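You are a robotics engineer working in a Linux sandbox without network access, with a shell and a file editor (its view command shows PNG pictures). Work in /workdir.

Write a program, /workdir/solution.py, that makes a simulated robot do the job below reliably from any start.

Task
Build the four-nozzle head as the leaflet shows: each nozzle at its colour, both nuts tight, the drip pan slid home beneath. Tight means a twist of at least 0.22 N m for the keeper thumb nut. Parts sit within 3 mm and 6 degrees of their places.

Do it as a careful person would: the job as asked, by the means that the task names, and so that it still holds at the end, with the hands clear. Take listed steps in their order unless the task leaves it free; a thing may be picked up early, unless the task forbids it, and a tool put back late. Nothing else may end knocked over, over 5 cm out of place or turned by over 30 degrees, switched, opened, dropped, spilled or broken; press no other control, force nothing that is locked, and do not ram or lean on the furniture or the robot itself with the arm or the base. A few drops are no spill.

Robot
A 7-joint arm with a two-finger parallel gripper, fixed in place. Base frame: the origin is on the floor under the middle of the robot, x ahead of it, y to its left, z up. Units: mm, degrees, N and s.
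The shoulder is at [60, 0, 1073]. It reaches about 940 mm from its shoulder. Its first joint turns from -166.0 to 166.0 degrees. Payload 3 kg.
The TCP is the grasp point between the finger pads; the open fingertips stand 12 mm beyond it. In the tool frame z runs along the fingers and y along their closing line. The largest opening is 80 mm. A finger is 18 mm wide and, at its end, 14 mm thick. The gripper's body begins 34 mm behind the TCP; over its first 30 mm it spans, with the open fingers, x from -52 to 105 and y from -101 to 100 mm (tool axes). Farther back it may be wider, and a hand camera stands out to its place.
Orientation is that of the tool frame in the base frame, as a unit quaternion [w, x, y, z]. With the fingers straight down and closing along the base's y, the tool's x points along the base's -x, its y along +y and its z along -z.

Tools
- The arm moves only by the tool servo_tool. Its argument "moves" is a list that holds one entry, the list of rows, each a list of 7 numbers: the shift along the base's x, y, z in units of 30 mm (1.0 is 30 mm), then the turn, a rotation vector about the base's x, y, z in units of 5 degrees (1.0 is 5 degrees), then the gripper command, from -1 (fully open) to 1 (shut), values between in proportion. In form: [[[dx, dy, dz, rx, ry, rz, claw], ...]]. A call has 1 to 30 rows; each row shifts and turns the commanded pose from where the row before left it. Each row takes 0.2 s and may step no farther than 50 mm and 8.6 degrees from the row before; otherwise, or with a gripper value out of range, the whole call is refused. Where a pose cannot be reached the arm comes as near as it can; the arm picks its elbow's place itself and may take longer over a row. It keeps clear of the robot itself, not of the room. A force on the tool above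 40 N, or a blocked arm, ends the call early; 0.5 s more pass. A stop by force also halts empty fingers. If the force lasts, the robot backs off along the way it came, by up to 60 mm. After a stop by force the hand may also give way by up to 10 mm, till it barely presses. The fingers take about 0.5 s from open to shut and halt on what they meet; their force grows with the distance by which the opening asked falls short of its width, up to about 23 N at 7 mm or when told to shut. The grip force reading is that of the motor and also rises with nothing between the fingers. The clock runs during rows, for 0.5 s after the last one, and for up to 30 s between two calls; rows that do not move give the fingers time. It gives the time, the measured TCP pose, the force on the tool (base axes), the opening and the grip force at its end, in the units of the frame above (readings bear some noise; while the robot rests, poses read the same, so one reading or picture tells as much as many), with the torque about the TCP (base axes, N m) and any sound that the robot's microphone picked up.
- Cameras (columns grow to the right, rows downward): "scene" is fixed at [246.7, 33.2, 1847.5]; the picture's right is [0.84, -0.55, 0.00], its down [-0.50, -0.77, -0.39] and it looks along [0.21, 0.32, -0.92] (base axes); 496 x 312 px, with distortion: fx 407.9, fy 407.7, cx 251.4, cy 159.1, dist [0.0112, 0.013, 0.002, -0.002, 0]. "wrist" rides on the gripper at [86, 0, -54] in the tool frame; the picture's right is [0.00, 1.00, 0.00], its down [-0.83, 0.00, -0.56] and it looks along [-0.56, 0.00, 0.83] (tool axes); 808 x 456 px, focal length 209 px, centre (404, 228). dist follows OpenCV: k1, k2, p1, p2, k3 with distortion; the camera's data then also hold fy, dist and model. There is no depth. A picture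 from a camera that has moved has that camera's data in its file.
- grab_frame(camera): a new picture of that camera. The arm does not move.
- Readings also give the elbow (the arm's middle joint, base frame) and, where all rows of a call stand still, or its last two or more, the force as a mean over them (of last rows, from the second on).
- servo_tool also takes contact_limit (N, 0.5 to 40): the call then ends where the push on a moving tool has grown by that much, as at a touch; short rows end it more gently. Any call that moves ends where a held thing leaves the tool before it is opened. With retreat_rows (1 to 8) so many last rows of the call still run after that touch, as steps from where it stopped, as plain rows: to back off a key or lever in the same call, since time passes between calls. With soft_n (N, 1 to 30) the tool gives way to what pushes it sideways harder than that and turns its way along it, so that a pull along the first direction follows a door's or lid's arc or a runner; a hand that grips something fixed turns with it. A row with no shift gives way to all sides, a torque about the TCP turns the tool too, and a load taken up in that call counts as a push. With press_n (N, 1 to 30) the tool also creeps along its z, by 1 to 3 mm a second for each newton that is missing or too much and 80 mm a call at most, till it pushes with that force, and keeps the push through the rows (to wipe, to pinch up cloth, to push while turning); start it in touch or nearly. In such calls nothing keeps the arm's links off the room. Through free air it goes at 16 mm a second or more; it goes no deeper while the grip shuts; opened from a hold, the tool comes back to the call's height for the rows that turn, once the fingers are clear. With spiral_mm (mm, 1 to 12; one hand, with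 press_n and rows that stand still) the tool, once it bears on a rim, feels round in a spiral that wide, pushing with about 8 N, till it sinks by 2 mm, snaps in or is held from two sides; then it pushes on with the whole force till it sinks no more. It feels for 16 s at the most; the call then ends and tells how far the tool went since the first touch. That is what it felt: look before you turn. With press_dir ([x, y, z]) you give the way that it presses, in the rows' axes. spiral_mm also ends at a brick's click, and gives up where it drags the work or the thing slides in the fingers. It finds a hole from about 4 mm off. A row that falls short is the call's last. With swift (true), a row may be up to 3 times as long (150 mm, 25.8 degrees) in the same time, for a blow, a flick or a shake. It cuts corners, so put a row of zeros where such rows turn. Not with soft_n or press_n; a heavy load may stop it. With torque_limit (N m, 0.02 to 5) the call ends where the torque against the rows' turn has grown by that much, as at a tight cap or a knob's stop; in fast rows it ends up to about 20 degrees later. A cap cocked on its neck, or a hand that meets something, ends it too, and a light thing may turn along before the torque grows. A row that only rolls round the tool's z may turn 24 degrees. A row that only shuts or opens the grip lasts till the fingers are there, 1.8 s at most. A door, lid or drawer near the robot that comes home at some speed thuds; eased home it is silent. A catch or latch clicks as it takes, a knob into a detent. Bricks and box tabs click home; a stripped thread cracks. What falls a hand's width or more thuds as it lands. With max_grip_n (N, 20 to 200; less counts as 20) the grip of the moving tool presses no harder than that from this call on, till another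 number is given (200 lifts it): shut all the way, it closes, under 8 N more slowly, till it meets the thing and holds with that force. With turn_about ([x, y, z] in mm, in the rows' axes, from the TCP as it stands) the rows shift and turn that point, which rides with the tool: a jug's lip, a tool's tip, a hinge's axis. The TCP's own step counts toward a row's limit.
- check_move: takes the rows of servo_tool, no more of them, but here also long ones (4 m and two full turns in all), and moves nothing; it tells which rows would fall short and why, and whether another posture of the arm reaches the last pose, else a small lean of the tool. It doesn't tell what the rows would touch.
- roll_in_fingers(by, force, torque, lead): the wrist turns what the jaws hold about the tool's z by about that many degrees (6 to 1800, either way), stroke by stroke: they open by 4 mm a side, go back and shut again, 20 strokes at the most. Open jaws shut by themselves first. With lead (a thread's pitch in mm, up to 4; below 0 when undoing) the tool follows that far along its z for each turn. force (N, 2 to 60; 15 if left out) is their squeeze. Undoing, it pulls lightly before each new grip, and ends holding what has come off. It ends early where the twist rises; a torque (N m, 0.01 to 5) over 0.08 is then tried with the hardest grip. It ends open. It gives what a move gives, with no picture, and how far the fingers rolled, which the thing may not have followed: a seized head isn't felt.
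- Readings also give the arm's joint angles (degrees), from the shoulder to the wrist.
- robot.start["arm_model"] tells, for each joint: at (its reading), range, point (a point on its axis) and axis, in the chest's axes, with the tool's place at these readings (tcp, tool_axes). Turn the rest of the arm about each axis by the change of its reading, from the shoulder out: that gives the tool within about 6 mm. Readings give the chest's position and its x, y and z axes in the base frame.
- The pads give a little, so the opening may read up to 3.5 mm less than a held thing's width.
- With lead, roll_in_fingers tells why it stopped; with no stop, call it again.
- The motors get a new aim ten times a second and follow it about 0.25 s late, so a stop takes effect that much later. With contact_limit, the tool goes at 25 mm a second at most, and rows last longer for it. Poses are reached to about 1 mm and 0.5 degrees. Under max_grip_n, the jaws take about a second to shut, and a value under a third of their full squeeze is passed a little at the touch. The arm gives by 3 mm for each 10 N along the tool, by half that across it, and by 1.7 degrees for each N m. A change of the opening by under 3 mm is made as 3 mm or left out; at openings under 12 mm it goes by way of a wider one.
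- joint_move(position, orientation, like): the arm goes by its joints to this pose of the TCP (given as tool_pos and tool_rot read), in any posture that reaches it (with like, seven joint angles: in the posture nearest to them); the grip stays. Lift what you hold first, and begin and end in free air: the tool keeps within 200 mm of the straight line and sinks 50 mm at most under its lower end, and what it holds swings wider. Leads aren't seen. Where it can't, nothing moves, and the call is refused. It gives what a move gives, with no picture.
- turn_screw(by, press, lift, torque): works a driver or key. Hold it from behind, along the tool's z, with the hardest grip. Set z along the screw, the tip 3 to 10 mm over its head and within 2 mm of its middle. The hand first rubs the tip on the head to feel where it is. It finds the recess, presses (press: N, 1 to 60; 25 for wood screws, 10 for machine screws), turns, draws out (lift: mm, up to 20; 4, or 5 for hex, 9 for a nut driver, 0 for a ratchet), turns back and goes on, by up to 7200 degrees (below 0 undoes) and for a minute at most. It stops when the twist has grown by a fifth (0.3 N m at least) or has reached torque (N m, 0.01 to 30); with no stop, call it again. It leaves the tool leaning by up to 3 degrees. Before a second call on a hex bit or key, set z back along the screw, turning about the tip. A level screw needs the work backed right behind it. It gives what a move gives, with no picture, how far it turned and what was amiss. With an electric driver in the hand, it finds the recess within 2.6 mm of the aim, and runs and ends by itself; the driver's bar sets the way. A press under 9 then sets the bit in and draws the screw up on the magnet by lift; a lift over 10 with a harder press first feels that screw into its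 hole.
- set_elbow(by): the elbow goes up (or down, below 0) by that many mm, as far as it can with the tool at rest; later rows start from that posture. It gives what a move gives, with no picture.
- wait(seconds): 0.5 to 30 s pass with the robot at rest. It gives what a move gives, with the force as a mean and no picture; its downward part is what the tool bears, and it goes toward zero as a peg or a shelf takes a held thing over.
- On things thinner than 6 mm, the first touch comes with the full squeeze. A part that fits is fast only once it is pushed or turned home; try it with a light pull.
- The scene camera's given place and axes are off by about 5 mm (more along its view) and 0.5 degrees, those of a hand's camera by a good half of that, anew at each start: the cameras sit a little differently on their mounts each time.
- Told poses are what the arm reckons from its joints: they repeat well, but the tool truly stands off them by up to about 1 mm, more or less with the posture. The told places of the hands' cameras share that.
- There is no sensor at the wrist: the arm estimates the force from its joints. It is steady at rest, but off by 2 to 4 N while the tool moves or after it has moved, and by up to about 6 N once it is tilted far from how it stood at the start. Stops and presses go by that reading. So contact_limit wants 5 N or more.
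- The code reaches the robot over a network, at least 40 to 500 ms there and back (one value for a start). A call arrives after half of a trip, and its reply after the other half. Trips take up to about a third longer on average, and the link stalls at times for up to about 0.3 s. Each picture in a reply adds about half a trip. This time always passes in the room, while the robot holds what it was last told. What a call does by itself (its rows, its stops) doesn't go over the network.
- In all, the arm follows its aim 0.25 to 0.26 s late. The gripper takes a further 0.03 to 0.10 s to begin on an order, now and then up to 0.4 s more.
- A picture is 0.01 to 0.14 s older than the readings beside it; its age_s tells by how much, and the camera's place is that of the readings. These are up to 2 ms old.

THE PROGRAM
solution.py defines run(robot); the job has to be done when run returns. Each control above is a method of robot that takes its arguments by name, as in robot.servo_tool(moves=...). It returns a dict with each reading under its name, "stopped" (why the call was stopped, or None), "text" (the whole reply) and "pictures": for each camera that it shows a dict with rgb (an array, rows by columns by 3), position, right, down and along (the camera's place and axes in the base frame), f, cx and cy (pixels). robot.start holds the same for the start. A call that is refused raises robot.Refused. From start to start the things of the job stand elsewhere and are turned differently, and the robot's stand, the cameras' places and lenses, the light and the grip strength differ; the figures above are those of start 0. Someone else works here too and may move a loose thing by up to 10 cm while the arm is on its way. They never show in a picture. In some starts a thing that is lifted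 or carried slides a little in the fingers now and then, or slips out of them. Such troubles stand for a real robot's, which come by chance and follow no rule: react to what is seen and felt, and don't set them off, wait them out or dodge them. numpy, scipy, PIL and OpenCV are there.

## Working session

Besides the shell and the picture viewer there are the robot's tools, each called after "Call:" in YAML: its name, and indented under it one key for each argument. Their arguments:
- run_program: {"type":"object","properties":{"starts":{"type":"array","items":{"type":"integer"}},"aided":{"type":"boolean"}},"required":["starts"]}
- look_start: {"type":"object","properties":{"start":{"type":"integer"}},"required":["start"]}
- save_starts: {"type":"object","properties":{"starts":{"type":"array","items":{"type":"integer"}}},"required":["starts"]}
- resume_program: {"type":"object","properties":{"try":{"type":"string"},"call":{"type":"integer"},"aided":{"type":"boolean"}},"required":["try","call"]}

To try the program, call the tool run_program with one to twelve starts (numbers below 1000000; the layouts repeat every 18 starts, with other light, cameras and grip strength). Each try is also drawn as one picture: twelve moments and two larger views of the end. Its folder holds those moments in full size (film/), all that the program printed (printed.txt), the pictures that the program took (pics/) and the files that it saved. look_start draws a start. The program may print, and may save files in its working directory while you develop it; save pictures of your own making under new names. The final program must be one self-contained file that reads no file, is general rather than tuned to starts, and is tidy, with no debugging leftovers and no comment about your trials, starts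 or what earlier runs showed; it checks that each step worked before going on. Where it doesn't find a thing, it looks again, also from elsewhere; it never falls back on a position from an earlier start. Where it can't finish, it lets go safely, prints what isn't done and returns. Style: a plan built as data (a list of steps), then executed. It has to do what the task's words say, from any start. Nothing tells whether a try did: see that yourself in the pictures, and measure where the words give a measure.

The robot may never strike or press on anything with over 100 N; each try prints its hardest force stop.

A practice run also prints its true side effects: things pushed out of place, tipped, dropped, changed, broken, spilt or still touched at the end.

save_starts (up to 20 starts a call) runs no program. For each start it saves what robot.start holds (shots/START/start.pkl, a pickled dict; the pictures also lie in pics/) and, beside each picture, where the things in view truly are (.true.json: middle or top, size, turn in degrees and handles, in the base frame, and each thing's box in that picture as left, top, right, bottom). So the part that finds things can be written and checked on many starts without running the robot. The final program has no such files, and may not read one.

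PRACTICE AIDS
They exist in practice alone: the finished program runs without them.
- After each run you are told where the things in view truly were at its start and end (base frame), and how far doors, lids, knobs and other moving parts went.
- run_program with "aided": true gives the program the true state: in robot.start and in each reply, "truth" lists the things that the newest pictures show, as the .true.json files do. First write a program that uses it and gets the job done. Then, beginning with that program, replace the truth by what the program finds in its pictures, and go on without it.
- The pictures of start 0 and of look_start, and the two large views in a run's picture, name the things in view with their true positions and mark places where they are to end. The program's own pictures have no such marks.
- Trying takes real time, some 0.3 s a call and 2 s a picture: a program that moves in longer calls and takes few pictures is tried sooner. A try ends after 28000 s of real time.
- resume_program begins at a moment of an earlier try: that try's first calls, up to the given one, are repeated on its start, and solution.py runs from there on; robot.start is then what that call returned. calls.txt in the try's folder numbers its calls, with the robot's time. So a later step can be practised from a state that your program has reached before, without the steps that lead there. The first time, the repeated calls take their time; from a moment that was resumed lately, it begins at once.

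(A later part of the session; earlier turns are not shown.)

View /workdir/tmp/a.png

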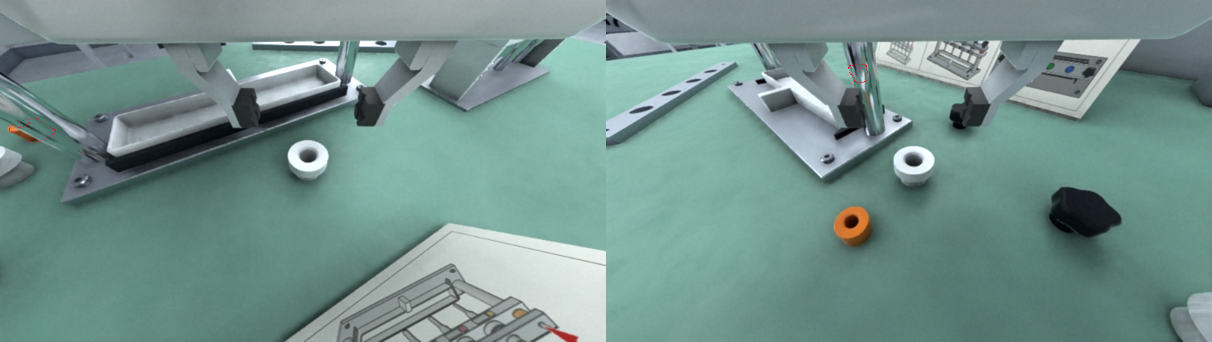

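```bash
cd /workdir; wc -l src/*.py dev/*; cat src/a_geometry.py src/b_vision.py
```

```text
   323 src/a_geometry.py
   220 src/b_vision.py
   146 src/c_arm.py
   177 src/d_bench.py
   176 src/e_plan.py
   274 src/f_job.py
   200 src/g_build.py
    17 dev/e1.py
    30 dev/e10.py
    35 dev/e11.py
    31 dev/e12.py
    16 dev/e13.py
     6 dev/e14.py
    33 dev/e2.py
    13 dev/e20.py
    27 dev/e3.py
    38 dev/e4.py
    23 dev/e5.py
    30 dev/e6.py
    13 dev/e7.py
    15 dev/e8.py
    23 dev/e9.py
    55 dev/ef.py
    60 dev/harness.py
     2 dev/lg.sh
    52 dev/lib0.py
    25 dev/m1.py
    45 dev/m2.py
    31 dev/m3.py
     4 dev/mk.sh
    59 dev/t1.py
    15 dev/t2.py
    19 dev/vt.py
  2233 total
"""Builds the four-nozzle head: pan, bushes, nozzles, spacers, keeper bar, thumb nuts.

The hand camera finds every part by matching a model of its edges to the pictures. Each move is
checked against a model of the bench before it is made, and each step is checked once it is done.
Units are mm, degrees and N. A pose is a 4 x 4 matrix in the base frame.
"""
import functools
import itertools
from collections import namedtuple

import cv2
import numpy as np
from scipy.spatial.transform import Rotation

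# ---------------------------------------------------------------- geometry

TABLE = 740.0
UP = np.array([0.0, 0.0, 1.0])
FAR = 30.0


def turn(axis, degrees):
    return Rotation.from_euler(axis, degrees, degrees=True).as_matrix()


def pose(position=(0, 0, 0), rotation=np.eye(3)):
    T = np.eye(4)
    T[:3, :3], T[:3, 3] = rotation, position
    return T


def flat(x, y, yaw=0.0, z=TABLE):
    return pose((x, y, z), turn("z", yaw))


def inverse(T):
    return pose(-T[:3, :3].T @ T[:3, 3], T[:3, :3].T)


def apply(T, points):
    return np.asarray(points, float) @ T[:3, :3].T + T[:3, 3]


def shifted(T, offset):
    return pose(T[:3, 3] + offset, T[:3, :3])


def nudged(T, step, pivot):
    """T moved by step: a shift, then a rotation vector in degrees about the pivot."""
    R = Rotation.from_rotvec(step[3:], degrees=True).as_matrix()
    return pose(R @ (T[:3, 3] - pivot) + pivot + step[:3], R @ T[:3, :3])


def unit(v):
    return v / (np.linalg.norm(v, axis=-1, keepdims=True) + 1e-12)


def bearing(v):
    return float(np.degrees(np.arctan2(v[1], v[0])))


def towards(degrees):
    return np.array([np.cos(np.radians(degrees)), np.sin(np.radians(degrees)), 0.0])


def angle(a, b):
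    return float(np.degrees(np.arccos(np.clip(unit(a) @ unit(b), -1, 1))))


def wrapped(degrees):
    return (degrees + 180.0) % 360.0 - 180.0


def apart(a, b):
    """The horizontal distance between two points."""
    return float(np.hypot(a[0] - b[0], a[1] - b[1]))


class Block:
    """A box, or the upright cylinder in it, placed by the pose of its middle."""

    def __init__(self, T, half, is_round=False):
        self.T, self.half, self.is_round = T, np.asarray(half, float), is_round

    def placed(self, T):
        return Block(T @ self.T, self.half, self.is_round)

    def distance(self, points):
        local = (points - self.T[:3, 3]) @ self.T[:3, :3]
        q = np.abs(local) - self.half
        if self.is_round:
            q = np.stack([np.hypot(local[..., 0], local[..., 1]) - self.half[0], q[..., 2]], -1)
        return np.linalg.norm(np.maximum(q, 0), axis=-1) + np.minimum(q.max(-1), 0)

    def hides(self, points, eye, grow):
        """Which of the points lie behind the box, grown by so much, as seen from the eye."""
        back = inverse(self.T)
        start = apply(back, eye)
        way = apply(back, points) - start + 1e-9
        a, b = (-self.half - grow - start) / way, (self.half + grow - start) / way
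        enter, leave = np.minimum(a, b).max(-1), np.maximum(a, b).min(-1)
        return (enter < leave) & (enter < 1) & (leave > 0)

    def skin(self, spacing=np.inf):
        """Points over the surface; without a spacing, just enough to span its outline."""
        ticks = [np.linspace(-h, h, 2 + int(2 * h / spacing)) for h in self.half]
        if self.is_round:
            around = np.linspace(0, 2 * np.pi, 16, endpoint=False)
            local = [(self.half[0] * np.cos(a), self.half[0] * np.sin(a), z)
                     for a in around for z in ticks[2]]
        else:
            local = np.array(list(itertools.product(*ticks)))
            local = local[(np.abs(local) >= self.half - 1e-6).any(1)]
        return apply(self.T, local)


def box(x, y, z):
    """A block from its spans; a single number spans that far to both sides."""
    spans = np.array([(-s, s) if np.isscalar(s) else s for s in (x, y, z)], float)
    return Block(pose(spans.mean(1)), np.abs(spans[:, 1] - spans[:, 0]) / 2)


def post(radius, z, x=0.0):
    return Block(pose((x, 0, np.mean(z))), (radius, radius, (z[1] - z[0]) / 2), True)


def line(a, b, spacing=6.0):
    """Points along an edge, with their tangents."""
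    a, b = np.array(a, float), np.array(b, float)
    n = max(3, int(np.linalg.norm(b - a) / spacing))
    return a + ((np.arange(n) + 0.5) / n)[:, None] * (b - a), np.tile(unit(b - a), (n, 1))


def ring(radius, z, x=0.0, n=24):
    a = np.linspace(0, 2 * np.pi, n, endpoint=False)
    points = np.c_[x + radius * np.cos(a), radius * np.sin(a), np.full(n, z)]
    return points, unit(np.roll(points, -1, 0) - np.roll(points, 1, 0))


def rectangle(x, y, z):
    y0, y1 = (-y, y) if np.isscalar(y) else y
    corners = [(-x, y0, z), (x, y0, z), (x, y1, z), (-x, y1, z)]
    return [line(corners[i - 1], corners[i]) for i in range(4)]


def joined(edges):
    return tuple(np.vstack(column) for column in zip(*edges))


class Shape:
    """A thing made of blocks, with the edges and the plan (see search) by which it is recognised."""

    def __init__(self, name, blocks, edges=(), plan=(), colour="any"):
        self.name, self.blocks, self.plan, self.colour = name, blocks, plan, colour
        self.fixed_edges = joined(edges) if edges else None
        self.skin = np.vstack([block.skin(12) for block in blocks])
        self.low, self.high = self.skin.min(0), self.skin.max(0)
        self.middle = (self.low + self.high) / 2
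        self.core = np.vstack([0.75 * block.skin(12) + 0.25 * block.T[:3, 3] for block in blocks])

    def gap(self, points):
        """The least distance to points given in the shape's own frame, up to FAR."""
        near = points[((points > self.low - FAR) & (points < self.high + FAR)).all(1)]
        return min(FAR, *(b.distance(near).min() for b in self.blocks)) if len(near) else FAR

    def edges(self, eye):
        """The edge points and tangents that an eye, given in the shape's own frame, can see."""
        points, tangents = self.fixed_edges
        seen = ~np.any([b.hides(points, eye, -1.0) for b in self.blocks], 0)
        return points[seen], tangents[seen]

    def hulls(self):
        """Groups of points whose convex hulls make up the shape."""
        return [block.skin() for block in self.blocks]


class Turned(Shape):
    """A round thing given by its profile of (z, radius, depth of five lobes), and its bore.

    spot is the (z, radius) of a ball inside it that shows its colour, seam those of a colour's border.
    """

    def __init__(self, name, profile, spot, colour, bore=None, seam=None):
        self.profile = np.array([(*p, 0.0)[:3] for p in profile], float)
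        self.profile[:, 0] += 1e-3 * np.arange(len(profile))
        self.spot, self.bore, self.seam = spot, bore, seam
        self.sections = [(a, b) for a, b in zip(self.profile, self.profile[1:]) if b[0] - a[0] > 0.1]
        blocks = [post(max(a[1], b[1]), (a[0], b[0])) for a, b in self.sections]
        super().__init__(name, blocks, (), [(spot[0], colour, [post(spot[1], (-9, 9))])], colour)

    def resting(self, lean):
        """Its pose on a level top, spot over the origin, with its axis leaning so far towards x."""
        R = turn("y", lean)
        lowest = (self.profile[:, 0] * R[2, 2] - self.profile[:, 1] * abs(R[2, 0])).min()
        return pose((-R[0, 2] * self.spot[0], 0, -lowest), R)

    def leans(self):
        """The leans at which it can come to rest: one for each long side of its outline's hull."""
        outline = np.vstack([self.profile[:, :2], self.profile[:, :2] * (1, -1)])
        hull = cv2.convexHull(np.float32(outline))[:, 0]
        sides = [b - a for a, b in zip(hull, np.roll(hull, -1, 0))
                 if np.linalg.norm(b - a) > 0.15 * np.ptp(outline[:, 0])]
        return sorted({round(angle(np.array([-side[1], side[0]]), np.array([1.0, 0]))) for side in sides})

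    def radius(self, z, around):
        heights, radii, lobes = self.profile.T
        return (np.interp(z, heights, radii)
                - np.interp(z, heights, lobes) * (1 - np.cos(5 * around)) / 2)

    def section(self, z, n=40):
        return ring(self.radius(z, np.linspace(0, 2 * np.pi, n, endpoint=False)), z, n=n)

    def contains(self, points):
        x, y, z = np.moveaxis(points, -1, 0)
        return ((np.hypot(x, y) < self.radius(z, np.arctan2(y, x)) - 0.12)
                & (z > self.profile[0, 0] + 0.1) & (z < self.profile[-1, 0] - 0.1))

    def edges(self, eye):
        """The outline as seen from the eye, and the near halves of the bore's rim and of the seam."""
        edges = [self.section(z) for z in self.profile[:, 0]]
        if np.hypot(eye[0], eye[1]) > 1.5 * self.profile[:, 1].max():
            for a, b in self.sections:
                if b[0] - a[0] > 3:
                    ends = [self.section(z, 120)[0] for z in (a[0], b[0])]
                    sideways = [np.cross(unit((e - eye) * (1, 1, 0)), eye)[:, 2] for e in ends]
                    for pick in (np.argmin, np.argmax):
                        edges.append(line(*(e[pick(s)] for e, s in zip(ends, sideways)), 2.5))
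        points, tangents = joined(edges)
        steps = np.r_[0.5:4:0.5, 4:20:1.0, 20:130:3.0]
        sight = points[:, None] + np.r_[-steps, steps][:, None] * unit(eye - points)[:, None]
        outline = ~self.contains(sight).any(1)
        edges = [(points[outline], tangents[outline])]
        rims = [(z, self.bore) for z, side in ((self.profile[0, 0], -1), (self.profile[-1, 0], 1))
                if self.bore and side * unit(eye - (0, 0, z))[2] > 0.25]
        for z, radius in rims + [self.seam] * bool(self.seam):
            points, tangents = ring(radius, z)
            near = points[:, :2] @ eye[:2] > radius ** 2
            edges.append((points[near], tangents[near]))
        return joined(edges)

    def hulls(self):
        return [np.vstack([self.section(a[0], 20)[0], self.section(b[0], 20)[0]])
                for a, b in self.sections]


# ---------------------------------------------------------------- the parts and the hand

HOLES = (-90.0, -30.0, 30.0, 90.0)
STUDS = (-145.0, 145.0)
PLATE_TOP, BRIDGE_TOP, STUD_TOP = 10.0, 110.0, 145.0
CADDY_TOP, SLOTS = 80.0, (-75.0, -25.0, 25.0, 75.0)

FRAME = Shape(
    "frame",
    [box(165, (-78, 45.5), (0, PLATE_TOP)), box(165, 22, (98, BRIDGE_TOP)), box(128, (31, 37), (PLATE_TOP, 18))]
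    + [box((122 * s, 128 * s), (-38, 31), (PLATE_TOP, 18)) for s in (-1, 1)]
    + [post(10, (PLATE_TOP, 98), x) for x in STUDS] + [post(4, (BRIDGE_TOP, STUD_TOP), x) for x in STUDS],
    rectangle(164.9, 22.1, BRIDGE_TOP) + rectangle(164.5, (-77.9, 45.4), 9.1)
    + [ring(12.15, BRIDGE_TOP, x) for x in HOLES],
    [(9, "any", [box(165, (-78, 45), 9)]), (105, "any", [box(165, 22, 9)])])
KEEPER = Shape(
    "keeper bar", [box(163, 18, (0, 10))],
    rectangle(162.9, 18.15, 10) + [ring(11, 10, x) for x in HOLES] + [ring(4.3, 10, x, 12) for x in STUDS],
    [(8, "any", [box(163, 18, 9)])])
PAN = Shape(
    "drip pan", [box(120, 28, (0, 18)), box(6, (-64, -28), (0, 22))],
    rectangle(119.8, 28, 17.8) + rectangle(6.15, (-63.7, -29), 21.6),
    [(15, "any", [box(120, 28, 9), box(6, (-64, -28), 9)])])
CADDY = Shape(
    "caddy", [box(102, 22, (66, CADDY_TOP)), box(108, 40, (0, 3))]
    + [box((92 * s, 102 * s), 22, (3, 66)) for s in (-1, 1)],
    rectangle(101.8, 21.8, CADDY_TOP) + rectangle(107.5, 40.2, 3),
    [(2, "any", [box(108, 40, 9)]), (78, "any", [box(102, 22, 9)]),
     (125, "cap", [post(9, (-9, 9), x) for x in SLOTS])])
LEAFLET = Shape(
    "leaflet", [box(211, (0, 304), (-3, 0)).placed(pose(rotation=turn("x", 60.6))), box(211, (0, 193), (0, 3)),
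                box(211, (145, 193), (0, 130))],
    [line(a, b, 14) for a, b in itertools.pairwise(
        [(-211, 0, 1), (211, 0, 1), (211, 149.5, 265), (-211, 149.5, 265), (-211, 0, 1)])],
    [(2, "any", [box(211, (0, 190), 9)]), (130, "any", [box(211, (73, 150), 9)])])
BUSH = Turned("guide bush", [(0, 11.2), (14.5, 12.3), (14.5, 17.1), (24, 17.1)], (16, 15), "grey", bore=8.3)
SPACER = Turned("spacer", [(0, 11.1), (15, 11.1)], (8, 10), "orange", bore=4.4)
NUT = Turned("thumb nut", [(0, 8.2), (13, 8.2), (13, 16.3, 2.8), (24, 16.1, 2.8)], (16, 14), "black")
NOZZLE_PROFILE = [(-47, 6.25), (0, 6.25), (0, 14), (4.7, 14), (4.7, 8.8), (24, 8.8), (24, 9.3), (53, 9.3), (56, 6.5)]
NOZZLES = {colour: Turned(f"{colour} nozzle", [(-72.5, tip), (-64, tip), *NOZZLE_PROFILE], (38, 9), colour, seam=(24, 9.3))
           for colour, tip in (("yellow", 2.5), ("red", 3.5), ("green", 4.5), ("blue", 5.5))}
APRON = Shape("way in for the pan", [box(124, (-88, -70), (0, 60)), box(32, (-126, -70), (0, 60))])

SHOULDER = np.array([60.0, 0.0, 1073.0])
FINGERTIP = 12.0
CAMERA = pose((86.3, 0, -54.0), turn("y", -34.1) @ turn("z", 90))
PALM = [box(22, 101, (-50, -34)), box(31, 101, (-100, -50)), box((-52, -28), 18, (-86, -46)),
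        box((30, 78), 6, (-100, -66)), box(13, 13, (-24, 3)).placed(CAMERA),
        post(45, (-160, -100)), box(40, (-90, 0), (-142, -100)), box(12, (40, 106), (-120, -90)),
        post(60, (-265, -160))]


def fingers(opening):
    y = opening / 2
    return [box(9, (s * (y + a), s * (y + b)), z) for s in (-1, 1)
            for a, b, z in ((0, 14.5, (-5, FINGERTIP)), (8, 20, (-13, -5)), (12, 26.5, (-34, -13)))]


@functools.cache
def hand_shape(opening):
    return Shape("hand", PALM + fingers(opening))


class Thing:
    """Something on the bench. It is loose until it has been built into the head."""

    def __init__(self, shape, T, loose=True):
        self.shape, self.T, self.loose = shape, T, loose

    @property
    def middle(self):
        return apply(self.T, self.shape.middle)

    @property
    def blocks(self):
        return [block.placed(self.T) for block in self.shape.blocks]


# ---------------------------------------------------------------- pictures

MAT_TINT = np.array([0.26, 0.11])


class View:
    """One picture with the place of its camera; mount corrects where the hand camera sits."""

    def __init__(self, picture, opening=None, mount=np.eye(4)):
        self.focal = np.array([picture["f"], picture.get("fy", picture["f"])])
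        self.centre = np.array([picture["cx"], picture["cy"]], float)
        rgb = np.asarray(picture["rgb"])
        if picture.get("dist") is not None:
            lens = np.array([[self.focal[0], 0, self.centre[0]], [0, self.focal[1], self.centre[1]], [0, 0, 1]])
            rgb = cv2.undistort(rgb, lens, np.asarray(picture["dist"], float))
        self.image = cv2.GaussianBlur(rgb.astype(np.float32), (0, 0), 0.7)
        self.size = rgb.shape[:2]
        axes = np.array([picture["right"], picture["down"], picture["along"]], float).T
        self.told = pose(picture["position"], Rotation.from_matrix(axes).as_matrix())
        self.on_hand = opening is not None
        self.tool = self.told @ inverse(CAMERA)
        self.hand = [b.placed(self.tool) for b in PALM[:2] + fingers(opening)] if self.on_hand else []
        self.remount(mount)
        self.open = ~self.paint([b.skin() for b in self.hand], 4)
        self.colours = self.sort_colours()

    def remount(self, mount):
        self.T = self.told @ mount if self.on_hand else self.told
        self.eye = self.T[:3, 3]

    def sort_colours(self):
        """Masks of the bench's colours, with the white balance and the brightness taken from the mat."""
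        smooth = cv2.GaussianBlur(self.image, (0, 0), 0.6) + 6
        red, green, blue = np.moveaxis(np.log(smooth), -1, 0)
        a, b = green - red, green - blue
        greenish = self.open & (a > 0.2) & (a < 0.45) & (b > -0.03) & (b < 0.2)
        if greenish.sum() > 300:
            a, b = a - np.median(a[greenish]) + MAT_TINT[0], b - np.median(b[greenish]) + MAT_TINT[1]
        light = green - np.median(green[greenish if greenish.sum() > 300 else self.open])
        black = light < -0.85
        mat = (np.hypot(a - MAT_TINT[0] - 0.02, b - MAT_TINT[1] - 0.01) < 0.145) & ~black
        caps = {"red": (a < -0.45) & (b < 0.35) & (b > -0.45), "yellow": (a > -0.3) & (a < 0.08) & (b > 0.5),
                "green": (a > 0.55) & (b > 0.27), "blue": (b < -0.4) & (a > 0.15)}
        return {**caps, "cap": np.any(list(caps.values()), 0), "mat": mat, "any": ~mat,
                "grey": (np.abs(a) < 0.25) & (np.abs(b) < 0.3) & ~mat & (light > -0.45),
                "black": black & (np.abs(a) < 0.45) & (b < 0.35) & (b > -0.55),
                "orange": (a < -0.3) & (b > 0.4) & (b > -0.6 * a)}

    def project(self, points):
        local = (np.asarray(points, float) - self.eye) @ self.T[:3, :3]
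        return self.centre + self.focal * local[..., :2] / np.maximum(local[..., 2:], 1.0)

    def rays(self, pixels):
        xy = (np.asarray(pixels, float) - self.centre) / self.focal
        return np.concatenate([xy, np.ones_like(xy[..., :1])], -1) @ self.T[:3, :3].T

    def on_level(self, pixels, z):
        rays = self.rays(pixels)
        return self.eye + rays * (z - self.eye[2]) / np.minimum(rays[..., 2:], -1e-3)

    def shows(self, points, blocks=()):
        """Which points are in the picture and behind neither the hand nor the blocks."""
        u, v = np.moveaxis(self.project(points), -1, 0)
        seen = (u > 4) & (u < self.size[1] - 5) & (v > 4) & (v < self.size[0] - 5)
        for block in self.hand:
            seen &= ~block.hides(points, self.eye, 0.7)
        for block in blocks:
            seen &= ~block.hides(points, self.eye, -1.2)
        return seen

    def paint(self, hulls, grow=0):
        """The mask that groups of points cover with their convex hulls."""
        mask = np.zeros(self.size, np.uint8)
        for points in hulls:
            ahead = (points - self.eye) @ self.T[:3, 2] > 5
            if ahead.sum() > 2:
                pixels = np.clip(self.project(points[ahead]), -8000, 8000)
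                cv2.fillConvexPoly(mask, cv2.convexHull(np.round(pixels * 8).astype(np.int32)), 1, shift=3)
        if grow:
            mask = cv2.dilate(mask, cv2.getStructuringElement(cv2.MORPH_ELLIPSE, (2 * grow + 1,) * 2))
        return mask > 0

    def silhouette(self, things, grow=0):
        return self.paint([apply(t.T, hull) for t in things for hull in t.shape.hulls()], grow)

    def sample(self, image, pixels):
        pixels = np.clip(pixels, -9999, 9999).astype(np.float32)
        return cv2.remap(image, pixels[..., 0], pixels[..., 1], cv2.INTER_LINEAR)

    def share(self, colour, points):
        """The share of the points at which the picture shows this colour."""
        return float(self.sample(np.float32(self.colours[colour]), self.project(points)[None]).mean())

    def tint(self, point, beside):
        """The logarithms of green over red and green over blue at a point, less those of a grey beside it."""
        red, green, blue = np.log(self.sample(self.image, self.project([[point, beside]]))[0].T + 6)
        return -np.diff([green - red, green - blue])[:, 0]

    def edges_of(self, shape, T, blocks=()):
        """The points of a shape's edges that show, and the edges' normals in the picture."""
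        points, tangents = shape.edges(apply(inverse(T), self.eye))
        points, tangents = apply(T, points), tangents @ T[:3, :3].T
        seen = self.shows(points, blocks)
        points = points[seen]
        along = unit(self.project(points + 0.3 * tangents[seen]) - self.project(points))
        return points, along[:, ::-1] * (-1, 1)

    def match(self, points, normals, reach):
        """How far along its normal each point lies from a picture edge; NaN where there is none."""
        steps = np.arange(-reach - 0.75, reach + 0.76, 0.25)
        across = self.project(points)[:, None] + steps[:, None] * normals[:, None]
        along = (normals[:, ::-1] * (1, -1))[:, None]
        profile = sum(self.sample(self.image, across + k * along) for k in (-1, 0, 1)) / 3
        slope = cv2.GaussianBlur(np.linalg.norm(profile[:, 4:] - profile[:, :-4], axis=2), (7, 1), 1.5,
                                 borderType=cv2.BORDER_REPLICATE)
        before, here, after = slope[:, :-2], slope[:, 1:-1], slope[:, 2:]
        offsets = steps[3:-3] + 0.125 * (before - after) / np.minimum(before - 2 * here + after, -1e-6)
        peaks = (here >= before) & (here > after) & (here > 5)
        worth = np.where(peaks, np.sqrt(here) * np.exp(-0.5 * (steps[3:-3] / reach) ** 2), 0)
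        best = (np.arange(len(points)), worth.argmax(1))
        return np.where(peaks[best], offsets[best], np.nan)

    def sensitivity(self, points, normals):
        """Pixels along the normals for each mm that the points move."""
        local = (points - self.eye) @ self.T[:3, :3]
        scaled = normals * self.focal / local[:, 2:]
        return np.c_[scaled, -(scaled * local[:, :2]).sum(1) / local[:, 2]] @ self.T[:3, :3].T


Fit = namedtuple("Fit", "T support count")
ON_TABLE = (30, 30, 0.5, 0, 0, 30)


def robust_step(rows, errors, spread, offset, scale):
    """Least squares that ignores stray matches, with a prior of this spread about the offset."""
    free = spread > 0
    prior = np.diag(1 / spread[free] ** 2)
    rows, step = rows[:, free], np.zeros(len(spread))
    for width in (3 * scale, 2 * scale, scale, scale, scale):
        weights = 1 / (1 + ((errors - rows @ step[free]) / width) ** 2) ** 2 / (2.5 * scale) ** 2
        step[free] = np.linalg.solve(rows.T @ (rows * weights[:, None]) + prior,
                                     rows.T @ (errors * weights) - prior @ offset[free])
    return step


def fit(shape, T, views, spread=ON_TABLE, blocks=(), reaches=(5, 3, 2, 1.5), heading=0.0, mount=None):
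    """Moves a pose till the shape's edges lie on those of the pictures.

    spread says how far it may go, along and about level axes with x towards the heading. Given a
    mount, the hand camera's seat is adjusted too, in place. support is the share of matching edges.
    """
    spread = np.r_[spread, [5, 5, 5, 0.6, 0.6, 0.6] if mount is not None else []].astype(float)
    offset, axes = np.zeros(len(spread)), turn("z", heading)
    for reach in (*reaches, None):
        pivot, rows, errors = apply(T, shape.middle), [], []
        for view in views:
            points, normals = view.edges_of(shape, T, blocks)
            if len(points):
                pull = view.sensitivity(points, normals)
                columns = [pull @ axes, np.radians(np.cross(points - pivot, pull)) @ axes]
                if mount is not None:
                    columns += [-pull @ view.T[:3, :3],
                                -np.radians(np.cross(points - view.eye, pull)) @ view.T[:3, :3]]
                rows.append(np.hstack(columns))
                errors.append(view.match(points, normals, reach or 1.5))
        if not rows:
            return Fit(T, 0.0, 0)
        rows, errors = np.vstack(rows), np.concatenate(errors)
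        found = np.isfinite(errors)
        if reach is None:
            return Fit(T, float(np.mean(np.abs(np.where(found, errors, 9)) < 0.7)), len(errors))
        step = robust_step(rows[found], errors[found], spread, offset, max(0.6, reach / 3))
        offset += step
        T = nudged(T, np.r_[axes @ step[:3], axes @ step[3:6]], pivot)
        if mount is not None:
            mount[:] = mount @ nudged(np.eye(4), step[6:], np.zeros(3))
            for view in views:
                view.remount(mount)


CELL = 4.0


def grid_about(middle, reach):
    ticks = np.arange(-(reach // CELL), reach // CELL + 1) * CELL
    return np.stack([*np.meshgrid(ticks + middle[0], ticks + middle[1]), np.zeros((len(ticks),) * 2)], -1)


def levelled(views, masks, usable, points):
    """Each picture's vote at these points: 1 in its mask, -1 outside it, 0 where it can't tell."""
    return np.array([view.sample(np.float32((mask * 2.0 - 1) * ok), view.project(points))
                     for view, mask, ok in zip(views, masks, usable)])


def search(plan, views, usable, grid, allowed, yaws, count):
    """The likeliest places of a thing, with scores up to 1, found by sliding its plan over the bench.

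    The plan lists (height, colour, blocks): at that height they show that colour, with mat around.
    """
    scores = np.zeros((len(yaws), *grid.shape[:2]), np.float32)
    for height, colour, blocks in plan:
        points = grid + (TABLE + height) * UP
        votes = levelled(views, [v.colours[colour] for v in views], usable, points)
        body = np.where(allowed, votes.sum(0) / np.maximum(np.abs(votes).sum(0), 1), np.float32(-0.5))
        votes = levelled(views, [v.colours["mat"] for v in views], usable, points)
        mat = np.where(votes.max(0) > 0, votes.max(0), votes.min(0))
        patch = grid_about((0, 0), 24 + max(np.linalg.norm(b.skin()[:, :2], axis=1).max() for b in blocks))
        for score, yaw in zip(scores, yaws):
            distance = np.min([b.distance(patch @ turn("z", yaw)) for b in blocks], 0)
            for image, kernel, weight in ((body, distance < -2, 0.65), (mat, abs(distance - 12) < 7, 0.35)):
                score += cv2.filter2D(image, -1, np.float32(kernel * weight / kernel.sum()),
                                      borderType=cv2.BORDER_CONSTANT)
    best, places = scores.max(0) / len(plan), []
    for _ in range(count):
        i, j = np.unravel_index(best.argmax(), best.shape)
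        places.append((float(best[i, j]), flat(*grid[i, j, :2], yaws[scores[:, i, j].argmax()])))
        best[np.linalg.norm(grid - grid[i, j], axis=-1) < 28] = -1
    return places
```

```bash
cd /workdir; cat src/c_arm.py src/d_bench.py
```

```text
# ---------------------------------------------------------------- the arm

class Trouble(Exception):
    """An attempt went wrong; the step may be tried again."""


class Dropped(Trouble):
    """The part has left the fingers."""


def stance(position, heading, tilt=0.0):
    """Where the hand stands: its TCP, the way its camera faces, and its fingers' lean that way."""
    midway = bearing(position - SHOULDER) + 45
    return np.array([*position, midway + wrapped(heading - midway), tilt], float)


def tool(s):
    return pose(s[:3], turn("z", s[3]) @ turn("y", 180 - s[4]))


def stance_of(T):
    heading = bearing(T[:3, 1]) - 90
    return stance(T[:3, 3], heading, bearing((-T[2, 2], T[:3, 2] @ towards(heading))))


def moved(s, offset):
    return s + np.r_[offset, 0, 0]


def between(a, b, step, degrees):
    """Evenly spaced stances from just after a up to b."""
    n = max(1.0, np.linalg.norm(b[:3] - a[:3]) / step, np.linalg.norm(b[3:] - a[3:]) / degrees)
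    return list(np.linspace(a, b, int(np.ceil(n)) + 1)[1:])


def wrist_of(s):
    """The wrist's place with the elbow up, and how much room the joints then have (1 is ample)."""
    pointing = tool(s)[:3, 2]
    flange = s[:3] - 207 * pointing - SHOULDER
    azimuth = bearing(flange)
    radial = towards(azimuth)
    span = flange - 88 * unit(radial - (radial @ pointing) * pointing)
    length = np.linalg.norm(span)
    bend = np.degrees(np.arccos(min(1, (length ** 2 + 393 ** 2 - 327 ** 2) / (2 * 393 * length)))) + 12
    wrist_bend = bearing((span @ radial, span[2])) - bend - bearing((pointing @ radial, pointing[2]))
    room = min((712 - length) / 25, (length - 208) / 25, (wrapped(wrist_bend) + 24) / 20,
               (156 - abs(s[3] - azimuth - 45)) / 20)
    return SHOULDER + span, room


class Arm:
    """Moves the hand and keeps track of the pose that the robot was last told to hold."""

    def __init__(self, robot):
        self.robot, self.claw, self.mount = robot, 80.0, np.eye(4)
        self.read(robot.start)

    def read(self, reply):
        w, x, y, z = reply["tool_rot"]
        self.reply = reply
        self.T = self.aim = pose(reply["tool_pos"], Rotation.from_quat((x, y, z, w)).as_matrix())
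        self.force, self.opening = np.array(reply["force"]), reply["opening"]

    @property
    def stance(self):
        return stance_of(self.aim)

    def call(self, control, **arguments):
        try:
            self.read(getattr(self.robot, control)(**arguments))
        except self.robot.Refused as refusal:
            raise Trouble(f"the robot refused a move: {refusal}") from refusal
        return self.reply["stopped"]

    def follow(self, stances, **options):
        """Runs one row for each stance. Returns why the arm stopped early, or None."""
        for first in range(0, len(stances), 30):
            rows, aim = [], self.aim
            for s in stances[first:first + 30]:
                T = tool(s)
                spin = Rotation.from_matrix(T[:3, :3] @ aim[:3, :3].T).as_rotvec(degrees=True)
                rows.append([*((T[:3, 3] - aim[:3, 3]) / 30).tolist(), *(spin / 5).tolist(), 1 - self.claw / 40])
                aim = T
            stopped = self.call("servo_tool", moves=[rows], **options)
            if stopped and "left the tool" in stopped:
                raise Dropped("the part slipped out of the fingers")
            if stopped or "out of reach" in self.reply["text"]:
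                return stopped or "out of reach"
            if "press_n" not in options:
                self.aim = aim
        return None

    def move(self, *stances, step=45.0, **options):
        path = [self.stance]
        for s in stances:
            path += between(path[-1], s, step, min(7.5, step))
        stopped = self.follow(path[1:], **options)
        if stopped:
            raise Trouble(f"the arm was stopped: {stopped}")

    def rise(self, height):
        self.move(moved(self.stance, height * UP), step=18)

    def settle(self, s):
        """Goes to a stance slowly, and makes up for what the arm still stands off it."""
        self.move(s, step=8)
        error = s[:3] - self.T[:3, 3]
        if 0.7 < np.linalg.norm(error) < 4:
            self.aim = shifted(self.aim, -0.7 * error)
            self.move(s, step=8)

    def reckon(self):
        """In free air: starts anew from the measured pose, should the aim have strayed from it."""
        if np.linalg.norm(self.aim[:3, 3] - self.T[:3, 3]) > 1.8:
            self.aim = self.T

    def advance(self, s, way):
        """Goes gently to a stance, and along the way a little past it, till the hand bears on something.

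        Returns how far short of the stance that was.
        """
        if not self.follow(between(self.stance, moved(s, -1.5 * way), 8, 5), contact_limit=12):
            free, lag = self.force, self.aim[:3, 3] - self.T[:3, 3]
            for depth in (0.5, 2.0, 3.5, 5.0):
                self.move(moved(s, depth * way), step=2)
                note("advance", depth, (self.aim[:3, 3] - self.T[:3, 3]) @ way, lag @ way, (free - self.force) @ way)
                if (self.aim[:3, 3] - self.T[:3, 3]) @ way > 1.0 or (free - self.force) @ way > 5:
                    break
        return float((s[:3] - self.T[:3, 3]) @ way)

    def ease(self):
        """Takes the load off whatever the hand bears on."""
        self.move(np.r_[self.T[:3, 3], self.stance[3:]], step=3)

    def grip(self, opening):
        self.claw = float(np.clip(opening, 0, 80))
        self.follow([self.stance])

    def look(self):
        picture = self.robot.grab_frame(camera="wrist")["pictures"]["wrist"]
        return View(picture, self.opening, self.mount)

    def scene(self):
        return View(self.robot.grab_frame(camera="scene")["pictures"]["scene"])


# ---------------------------------------------------------------- the bench

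STOCK = {FRAME: 1, PAN: 1, KEEPER: 1, CADDY: 1, LEAFLET: 1, **{n: 1 for n in NOZZLES.values()},
         BUSH: 4, SPACER: 2, NUT: 2}
SURE = 0.42
WRIST = Shape("wrist", [post(62, (-62, 62))])


class Bench:
    """What stands where, as last seen."""

    def __init__(self):
        self.things, self.lost, self.grid, self.inland = [], [], None, None

    def all(self, shape):
        return [thing for thing in self.things if thing.shape is shape]

    def loose(self, shape):
        return [thing for thing in self.all(shape) if thing.loose]

    def missing(self):
        return [shape for shape, count in STOCK.items() if len(self.all(shape)) < count]

    def others(self, *things):
        return [thing for thing in self.things if thing not in things]

    def blocks(self, *but):
        return [block for thing in self.others(*but) for block in thing.blocks]

    def outline(self, views):
        """Maps the table top, as each cell's distance from its edge."""
        points = np.vstack([view.on_level(np.argwhere(cv2.erode(
            np.uint8(view.colours["mat"] & view.open), np.ones((9, 9))))[::7, ::-1], TABLE) for view in views])
        points = points[np.linalg.norm(points - SHOULDER, axis=1) < 1400]
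        if len(points) < 200:
            raise Trouble("the bench's mat is not in sight")
        middle = (points.min(0) + points.max(0)) / 2
        self.grid = grid_about(middle, 780)
        top = np.zeros(self.grid.shape[:2], np.uint8)
        cv2.fillConvexPoly(top, cv2.convexHull(np.int32((points - self.grid[0, 0])[:, :2] / CELL)), 1)
        self.inland = CELL * (cv2.distanceTransform(top, cv2.DIST_L2, 3) - cv2.distanceTransform(1 - top, cv2.DIST_L2, 3))

    def from_edge(self, points):
        cells = np.clip(np.int32(np.round((points - self.grid[0, 0])[..., :2] / CELL)), 0, len(self.grid) - 1)
        return self.inland[cells[..., 1], cells[..., 0]]

    def lose(self, thing):
        """Strikes a thing off, and notes where to begin looking for it."""
        if thing in self.things:
            self.things.remove(thing)
        self.lost.append(thing)

    def strike_off(self, views, but=None):
        """Loses the loose things in whose place the pictures show bare mat. Returns whether any."""
        gone = []
        for thing in self.others(but):
            core = apply(thing.T, thing.shape.core)
            for view in views:
                seen = core[view.shows(core) & (np.linalg.norm(core - view.eye, axis=1) < 420)]
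                if thing.loose and thing not in gone and len(seen) > len(core) / 3:
                    if (view.share("mat", seen) > 0.45
                            and fit(thing.shape, thing.T, [view], (3, 3, 0, 0, 0, 3), reaches=(2,)).support < SURE):
                        note("gone", thing.shape.name, thing.T, view.share("mat", seen))
                        gone.append(thing)
        for thing in gone:
            self.lose(thing)
        return bool(gone)

    def take_stock(self, views, shapes=STOCK, fallen=False):
        """Looks in the pictures for whatever is not accounted for, if need be in any resting pose."""
        for shape in shapes:
            if shape in NOZZLES.values():
                self.find_in_caddy(shape, views)
            if shape in self.missing():
                if isinstance(shape, Turned) and (fallen or shape in NOZZLES.values()):
                    self.find_fallen(shape, views)
                else:
                    self.find(shape, STOCK[shape] - len(self.all(shape)), views)
        self.lost = [thing for thing in self.lost if thing.shape in self.missing()]

    def find(self, shape, wanted, views):
        usable = [view.open & ~view.silhouette(self.things, 2) for view in views]
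        yaws = [0] if isinstance(shape, Turned) else np.arange(0, 360 if shape in (FRAME, PAN) else 180, 5)
        if shape is LEAFLET and self.all(FRAME):
            yaws = bearing(self.all(FRAME)[0].T[:3, 0]) + np.arange(-40, 41, 4)
        found = []
        for score, T in search(shape.plan, views, usable, self.grid, self.inland > -20, yaws, wanted + 3):
            if score > 0.3 and (shape is LEAFLET or apart(T[:3, 3], SHOULDER) < 960):
                result = fit(shape, T, views, blocks=self.blocks(), reaches=(8, 5, 3, 2))
                found.append((score + 0.4 * result.support, result.T))
                note("found", shape.name, round(score, 2), round(result.support, 2), result.T)
        for worth, T in sorted(found, key=lambda entry: -entry[0]):
            thing = Thing(shape, T, shape not in (FRAME, LEAFLET))
            if (worth > 0.65 and len(self.all(shape)) < STOCK[shape]
                    and all(apart(thing.middle, twin.middle) > 20 for twin in self.loose(shape))):
                self.things.append(thing)

    def find_in_caddy(self, shape, views):
        for caddy, x in itertools.product(self.all(CADDY), SLOTS):
            T = caddy.T @ pose((x, 0, CADDY_TOP))
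            cap = apply(T, [(0, 0, z) for z in (46, 49, 52)])
            shares = [view.share(shape.colour, cap) for view in views if view.shows(cap).all()]
            if not self.all(shape) and shares and np.mean(shares) > 0.4:
                self.things.append(Thing(shape, T))

    def level_at(self, point):
        """The height of the table, or of the frame's plate where that lies under the point."""
        plate = self.all(FRAME)[0].blocks[0]
        return TABLE + PLATE_TOP * (plate.distance(np.r_[point[:2], TABLE + 5]) < 0)

    def find_fallen(self, shape, views):
        """Finds a round part by its colour, and then the resting pose that fits the pictures best."""
        alike = [t for t in self.things if shape is BUSH or t.shape.colour == shape.colour]
        usable = [view.open & ~view.silhouette(alike, 2) for view in views]
        plan = [(13, shape.colour, [post(shape.spot[1], (-9, 9))])]
        for score, spot in search(plan, views, usable, self.grid, self.inland > -20, [0], 3):
            if score > 0.15 and shape in self.missing():
                spot[2, 3] = self.level_at(spot[:3, 3])
                poses = [spot @ flat(0, 0, yaw, 0) @ shape.resting(lean) for lean in shape.leans()
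                         for yaw in ((0, 24, 48) if lean in (0, 180) else range(0, 360, 15))]
                poses.sort(key=lambda T: -self.overlap(Thing(shape, T), views, usable))
                fits = [fit(shape, T, views, (8, 8, 1, 0, 0, 15), self.blocks(), (8, 5, 3, 2, 1.5)) for T in poses[:8]]
                worths = [f.support + self.overlap(Thing(shape, f.T), views, usable) for f in fits]
                best = fits[int(np.argmax(worths))]
                note("fallen", shape.name, score, best.T, best.support, best.count, np.array(worths))
                if best.support > 0.4 and max(worths) > 0.95:
                    self.things.append(Thing(shape, best.T))

    @staticmethod
    def overlap(thing, views, usable):
        """How well a thing's outline and the patch that it stands on in the pictures agree, up to 1."""
        shared = either = 0
        for view, ok in zip(views, usable):
            drawn = view.silhouette([thing])
            around_it = view.paint([apply(thing.T, thing.shape.skin)], 12) & ok
            patch = view.colours[thing.shape.colour] | view.colours["any"] & drawn
            shared += np.count_nonzero(drawn & patch & around_it)
            either += np.count_nonzero((drawn | patch) & around_it)
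        return shared / max(either, 1)

    def free_spots(self, near, room, but):
        """Places within easy reach with so much bare table around them, the nearest first."""
        points = self.grid[::6, ::6].reshape(-1, 3) + (TABLE + 8) * UP
        reach = np.hypot(*(points - SHOULDER)[:, :2].T)
        points = points[(reach > 380) & (reach < 690) & (self.from_edge(points) > 70)]
        blocks = self.blocks(but) + Thing(APRON, self.all(FRAME)[0].T).blocks
        gaps = np.min([block.distance(points + h * UP) - h / 2 for block in blocks for h in (0, 90)], 0)
        gaps = np.minimum(gaps, self.from_edge(points))
        cost = np.hypot(*(points - near)[:, :2].T) + 12 * np.maximum(room - gaps, 0)
        spots = []
        for point in points[np.argsort(cost)]:
            if len(spots) < 4 and all(apart(point, spot) > 60 for spot in spots):
                spots.append(point)
        return spots

    def gap(self, shape, T, but=()):
        """The least distance between a shape at this pose and the things on the bench, up to FAR."""
        least = FAR
        for thing in self.others(*but):
            to_shape = inverse(T) @ thing.T
            spans = np.linalg.norm(shape.high - shape.low) + np.linalg.norm(thing.shape.high - thing.shape.low)
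            if np.linalg.norm(apply(to_shape, thing.shape.middle) - shape.middle) < spans / 2 + FAR:
                least = min(least, shape.gap(apply(to_shape, thing.shape.skin)),
                            thing.shape.gap(apply(inverse(to_shape), shape.skin)))
        return least

    def clearance(self, s, opening, but=()):
        """How far the hand at this stance is from everything; far below zero if out of reach."""
        T = tool(s)
        wrist, room = wrist_of(s)
        if room < 0:
            return -FAR
        hand = hand_shape(round(opening))
        return min(self.gap(hand, T, but), self.gap(WRIST, pose(wrist), but),
                   apply(T, hand.skin)[:, 2].min() - TABLE)
```

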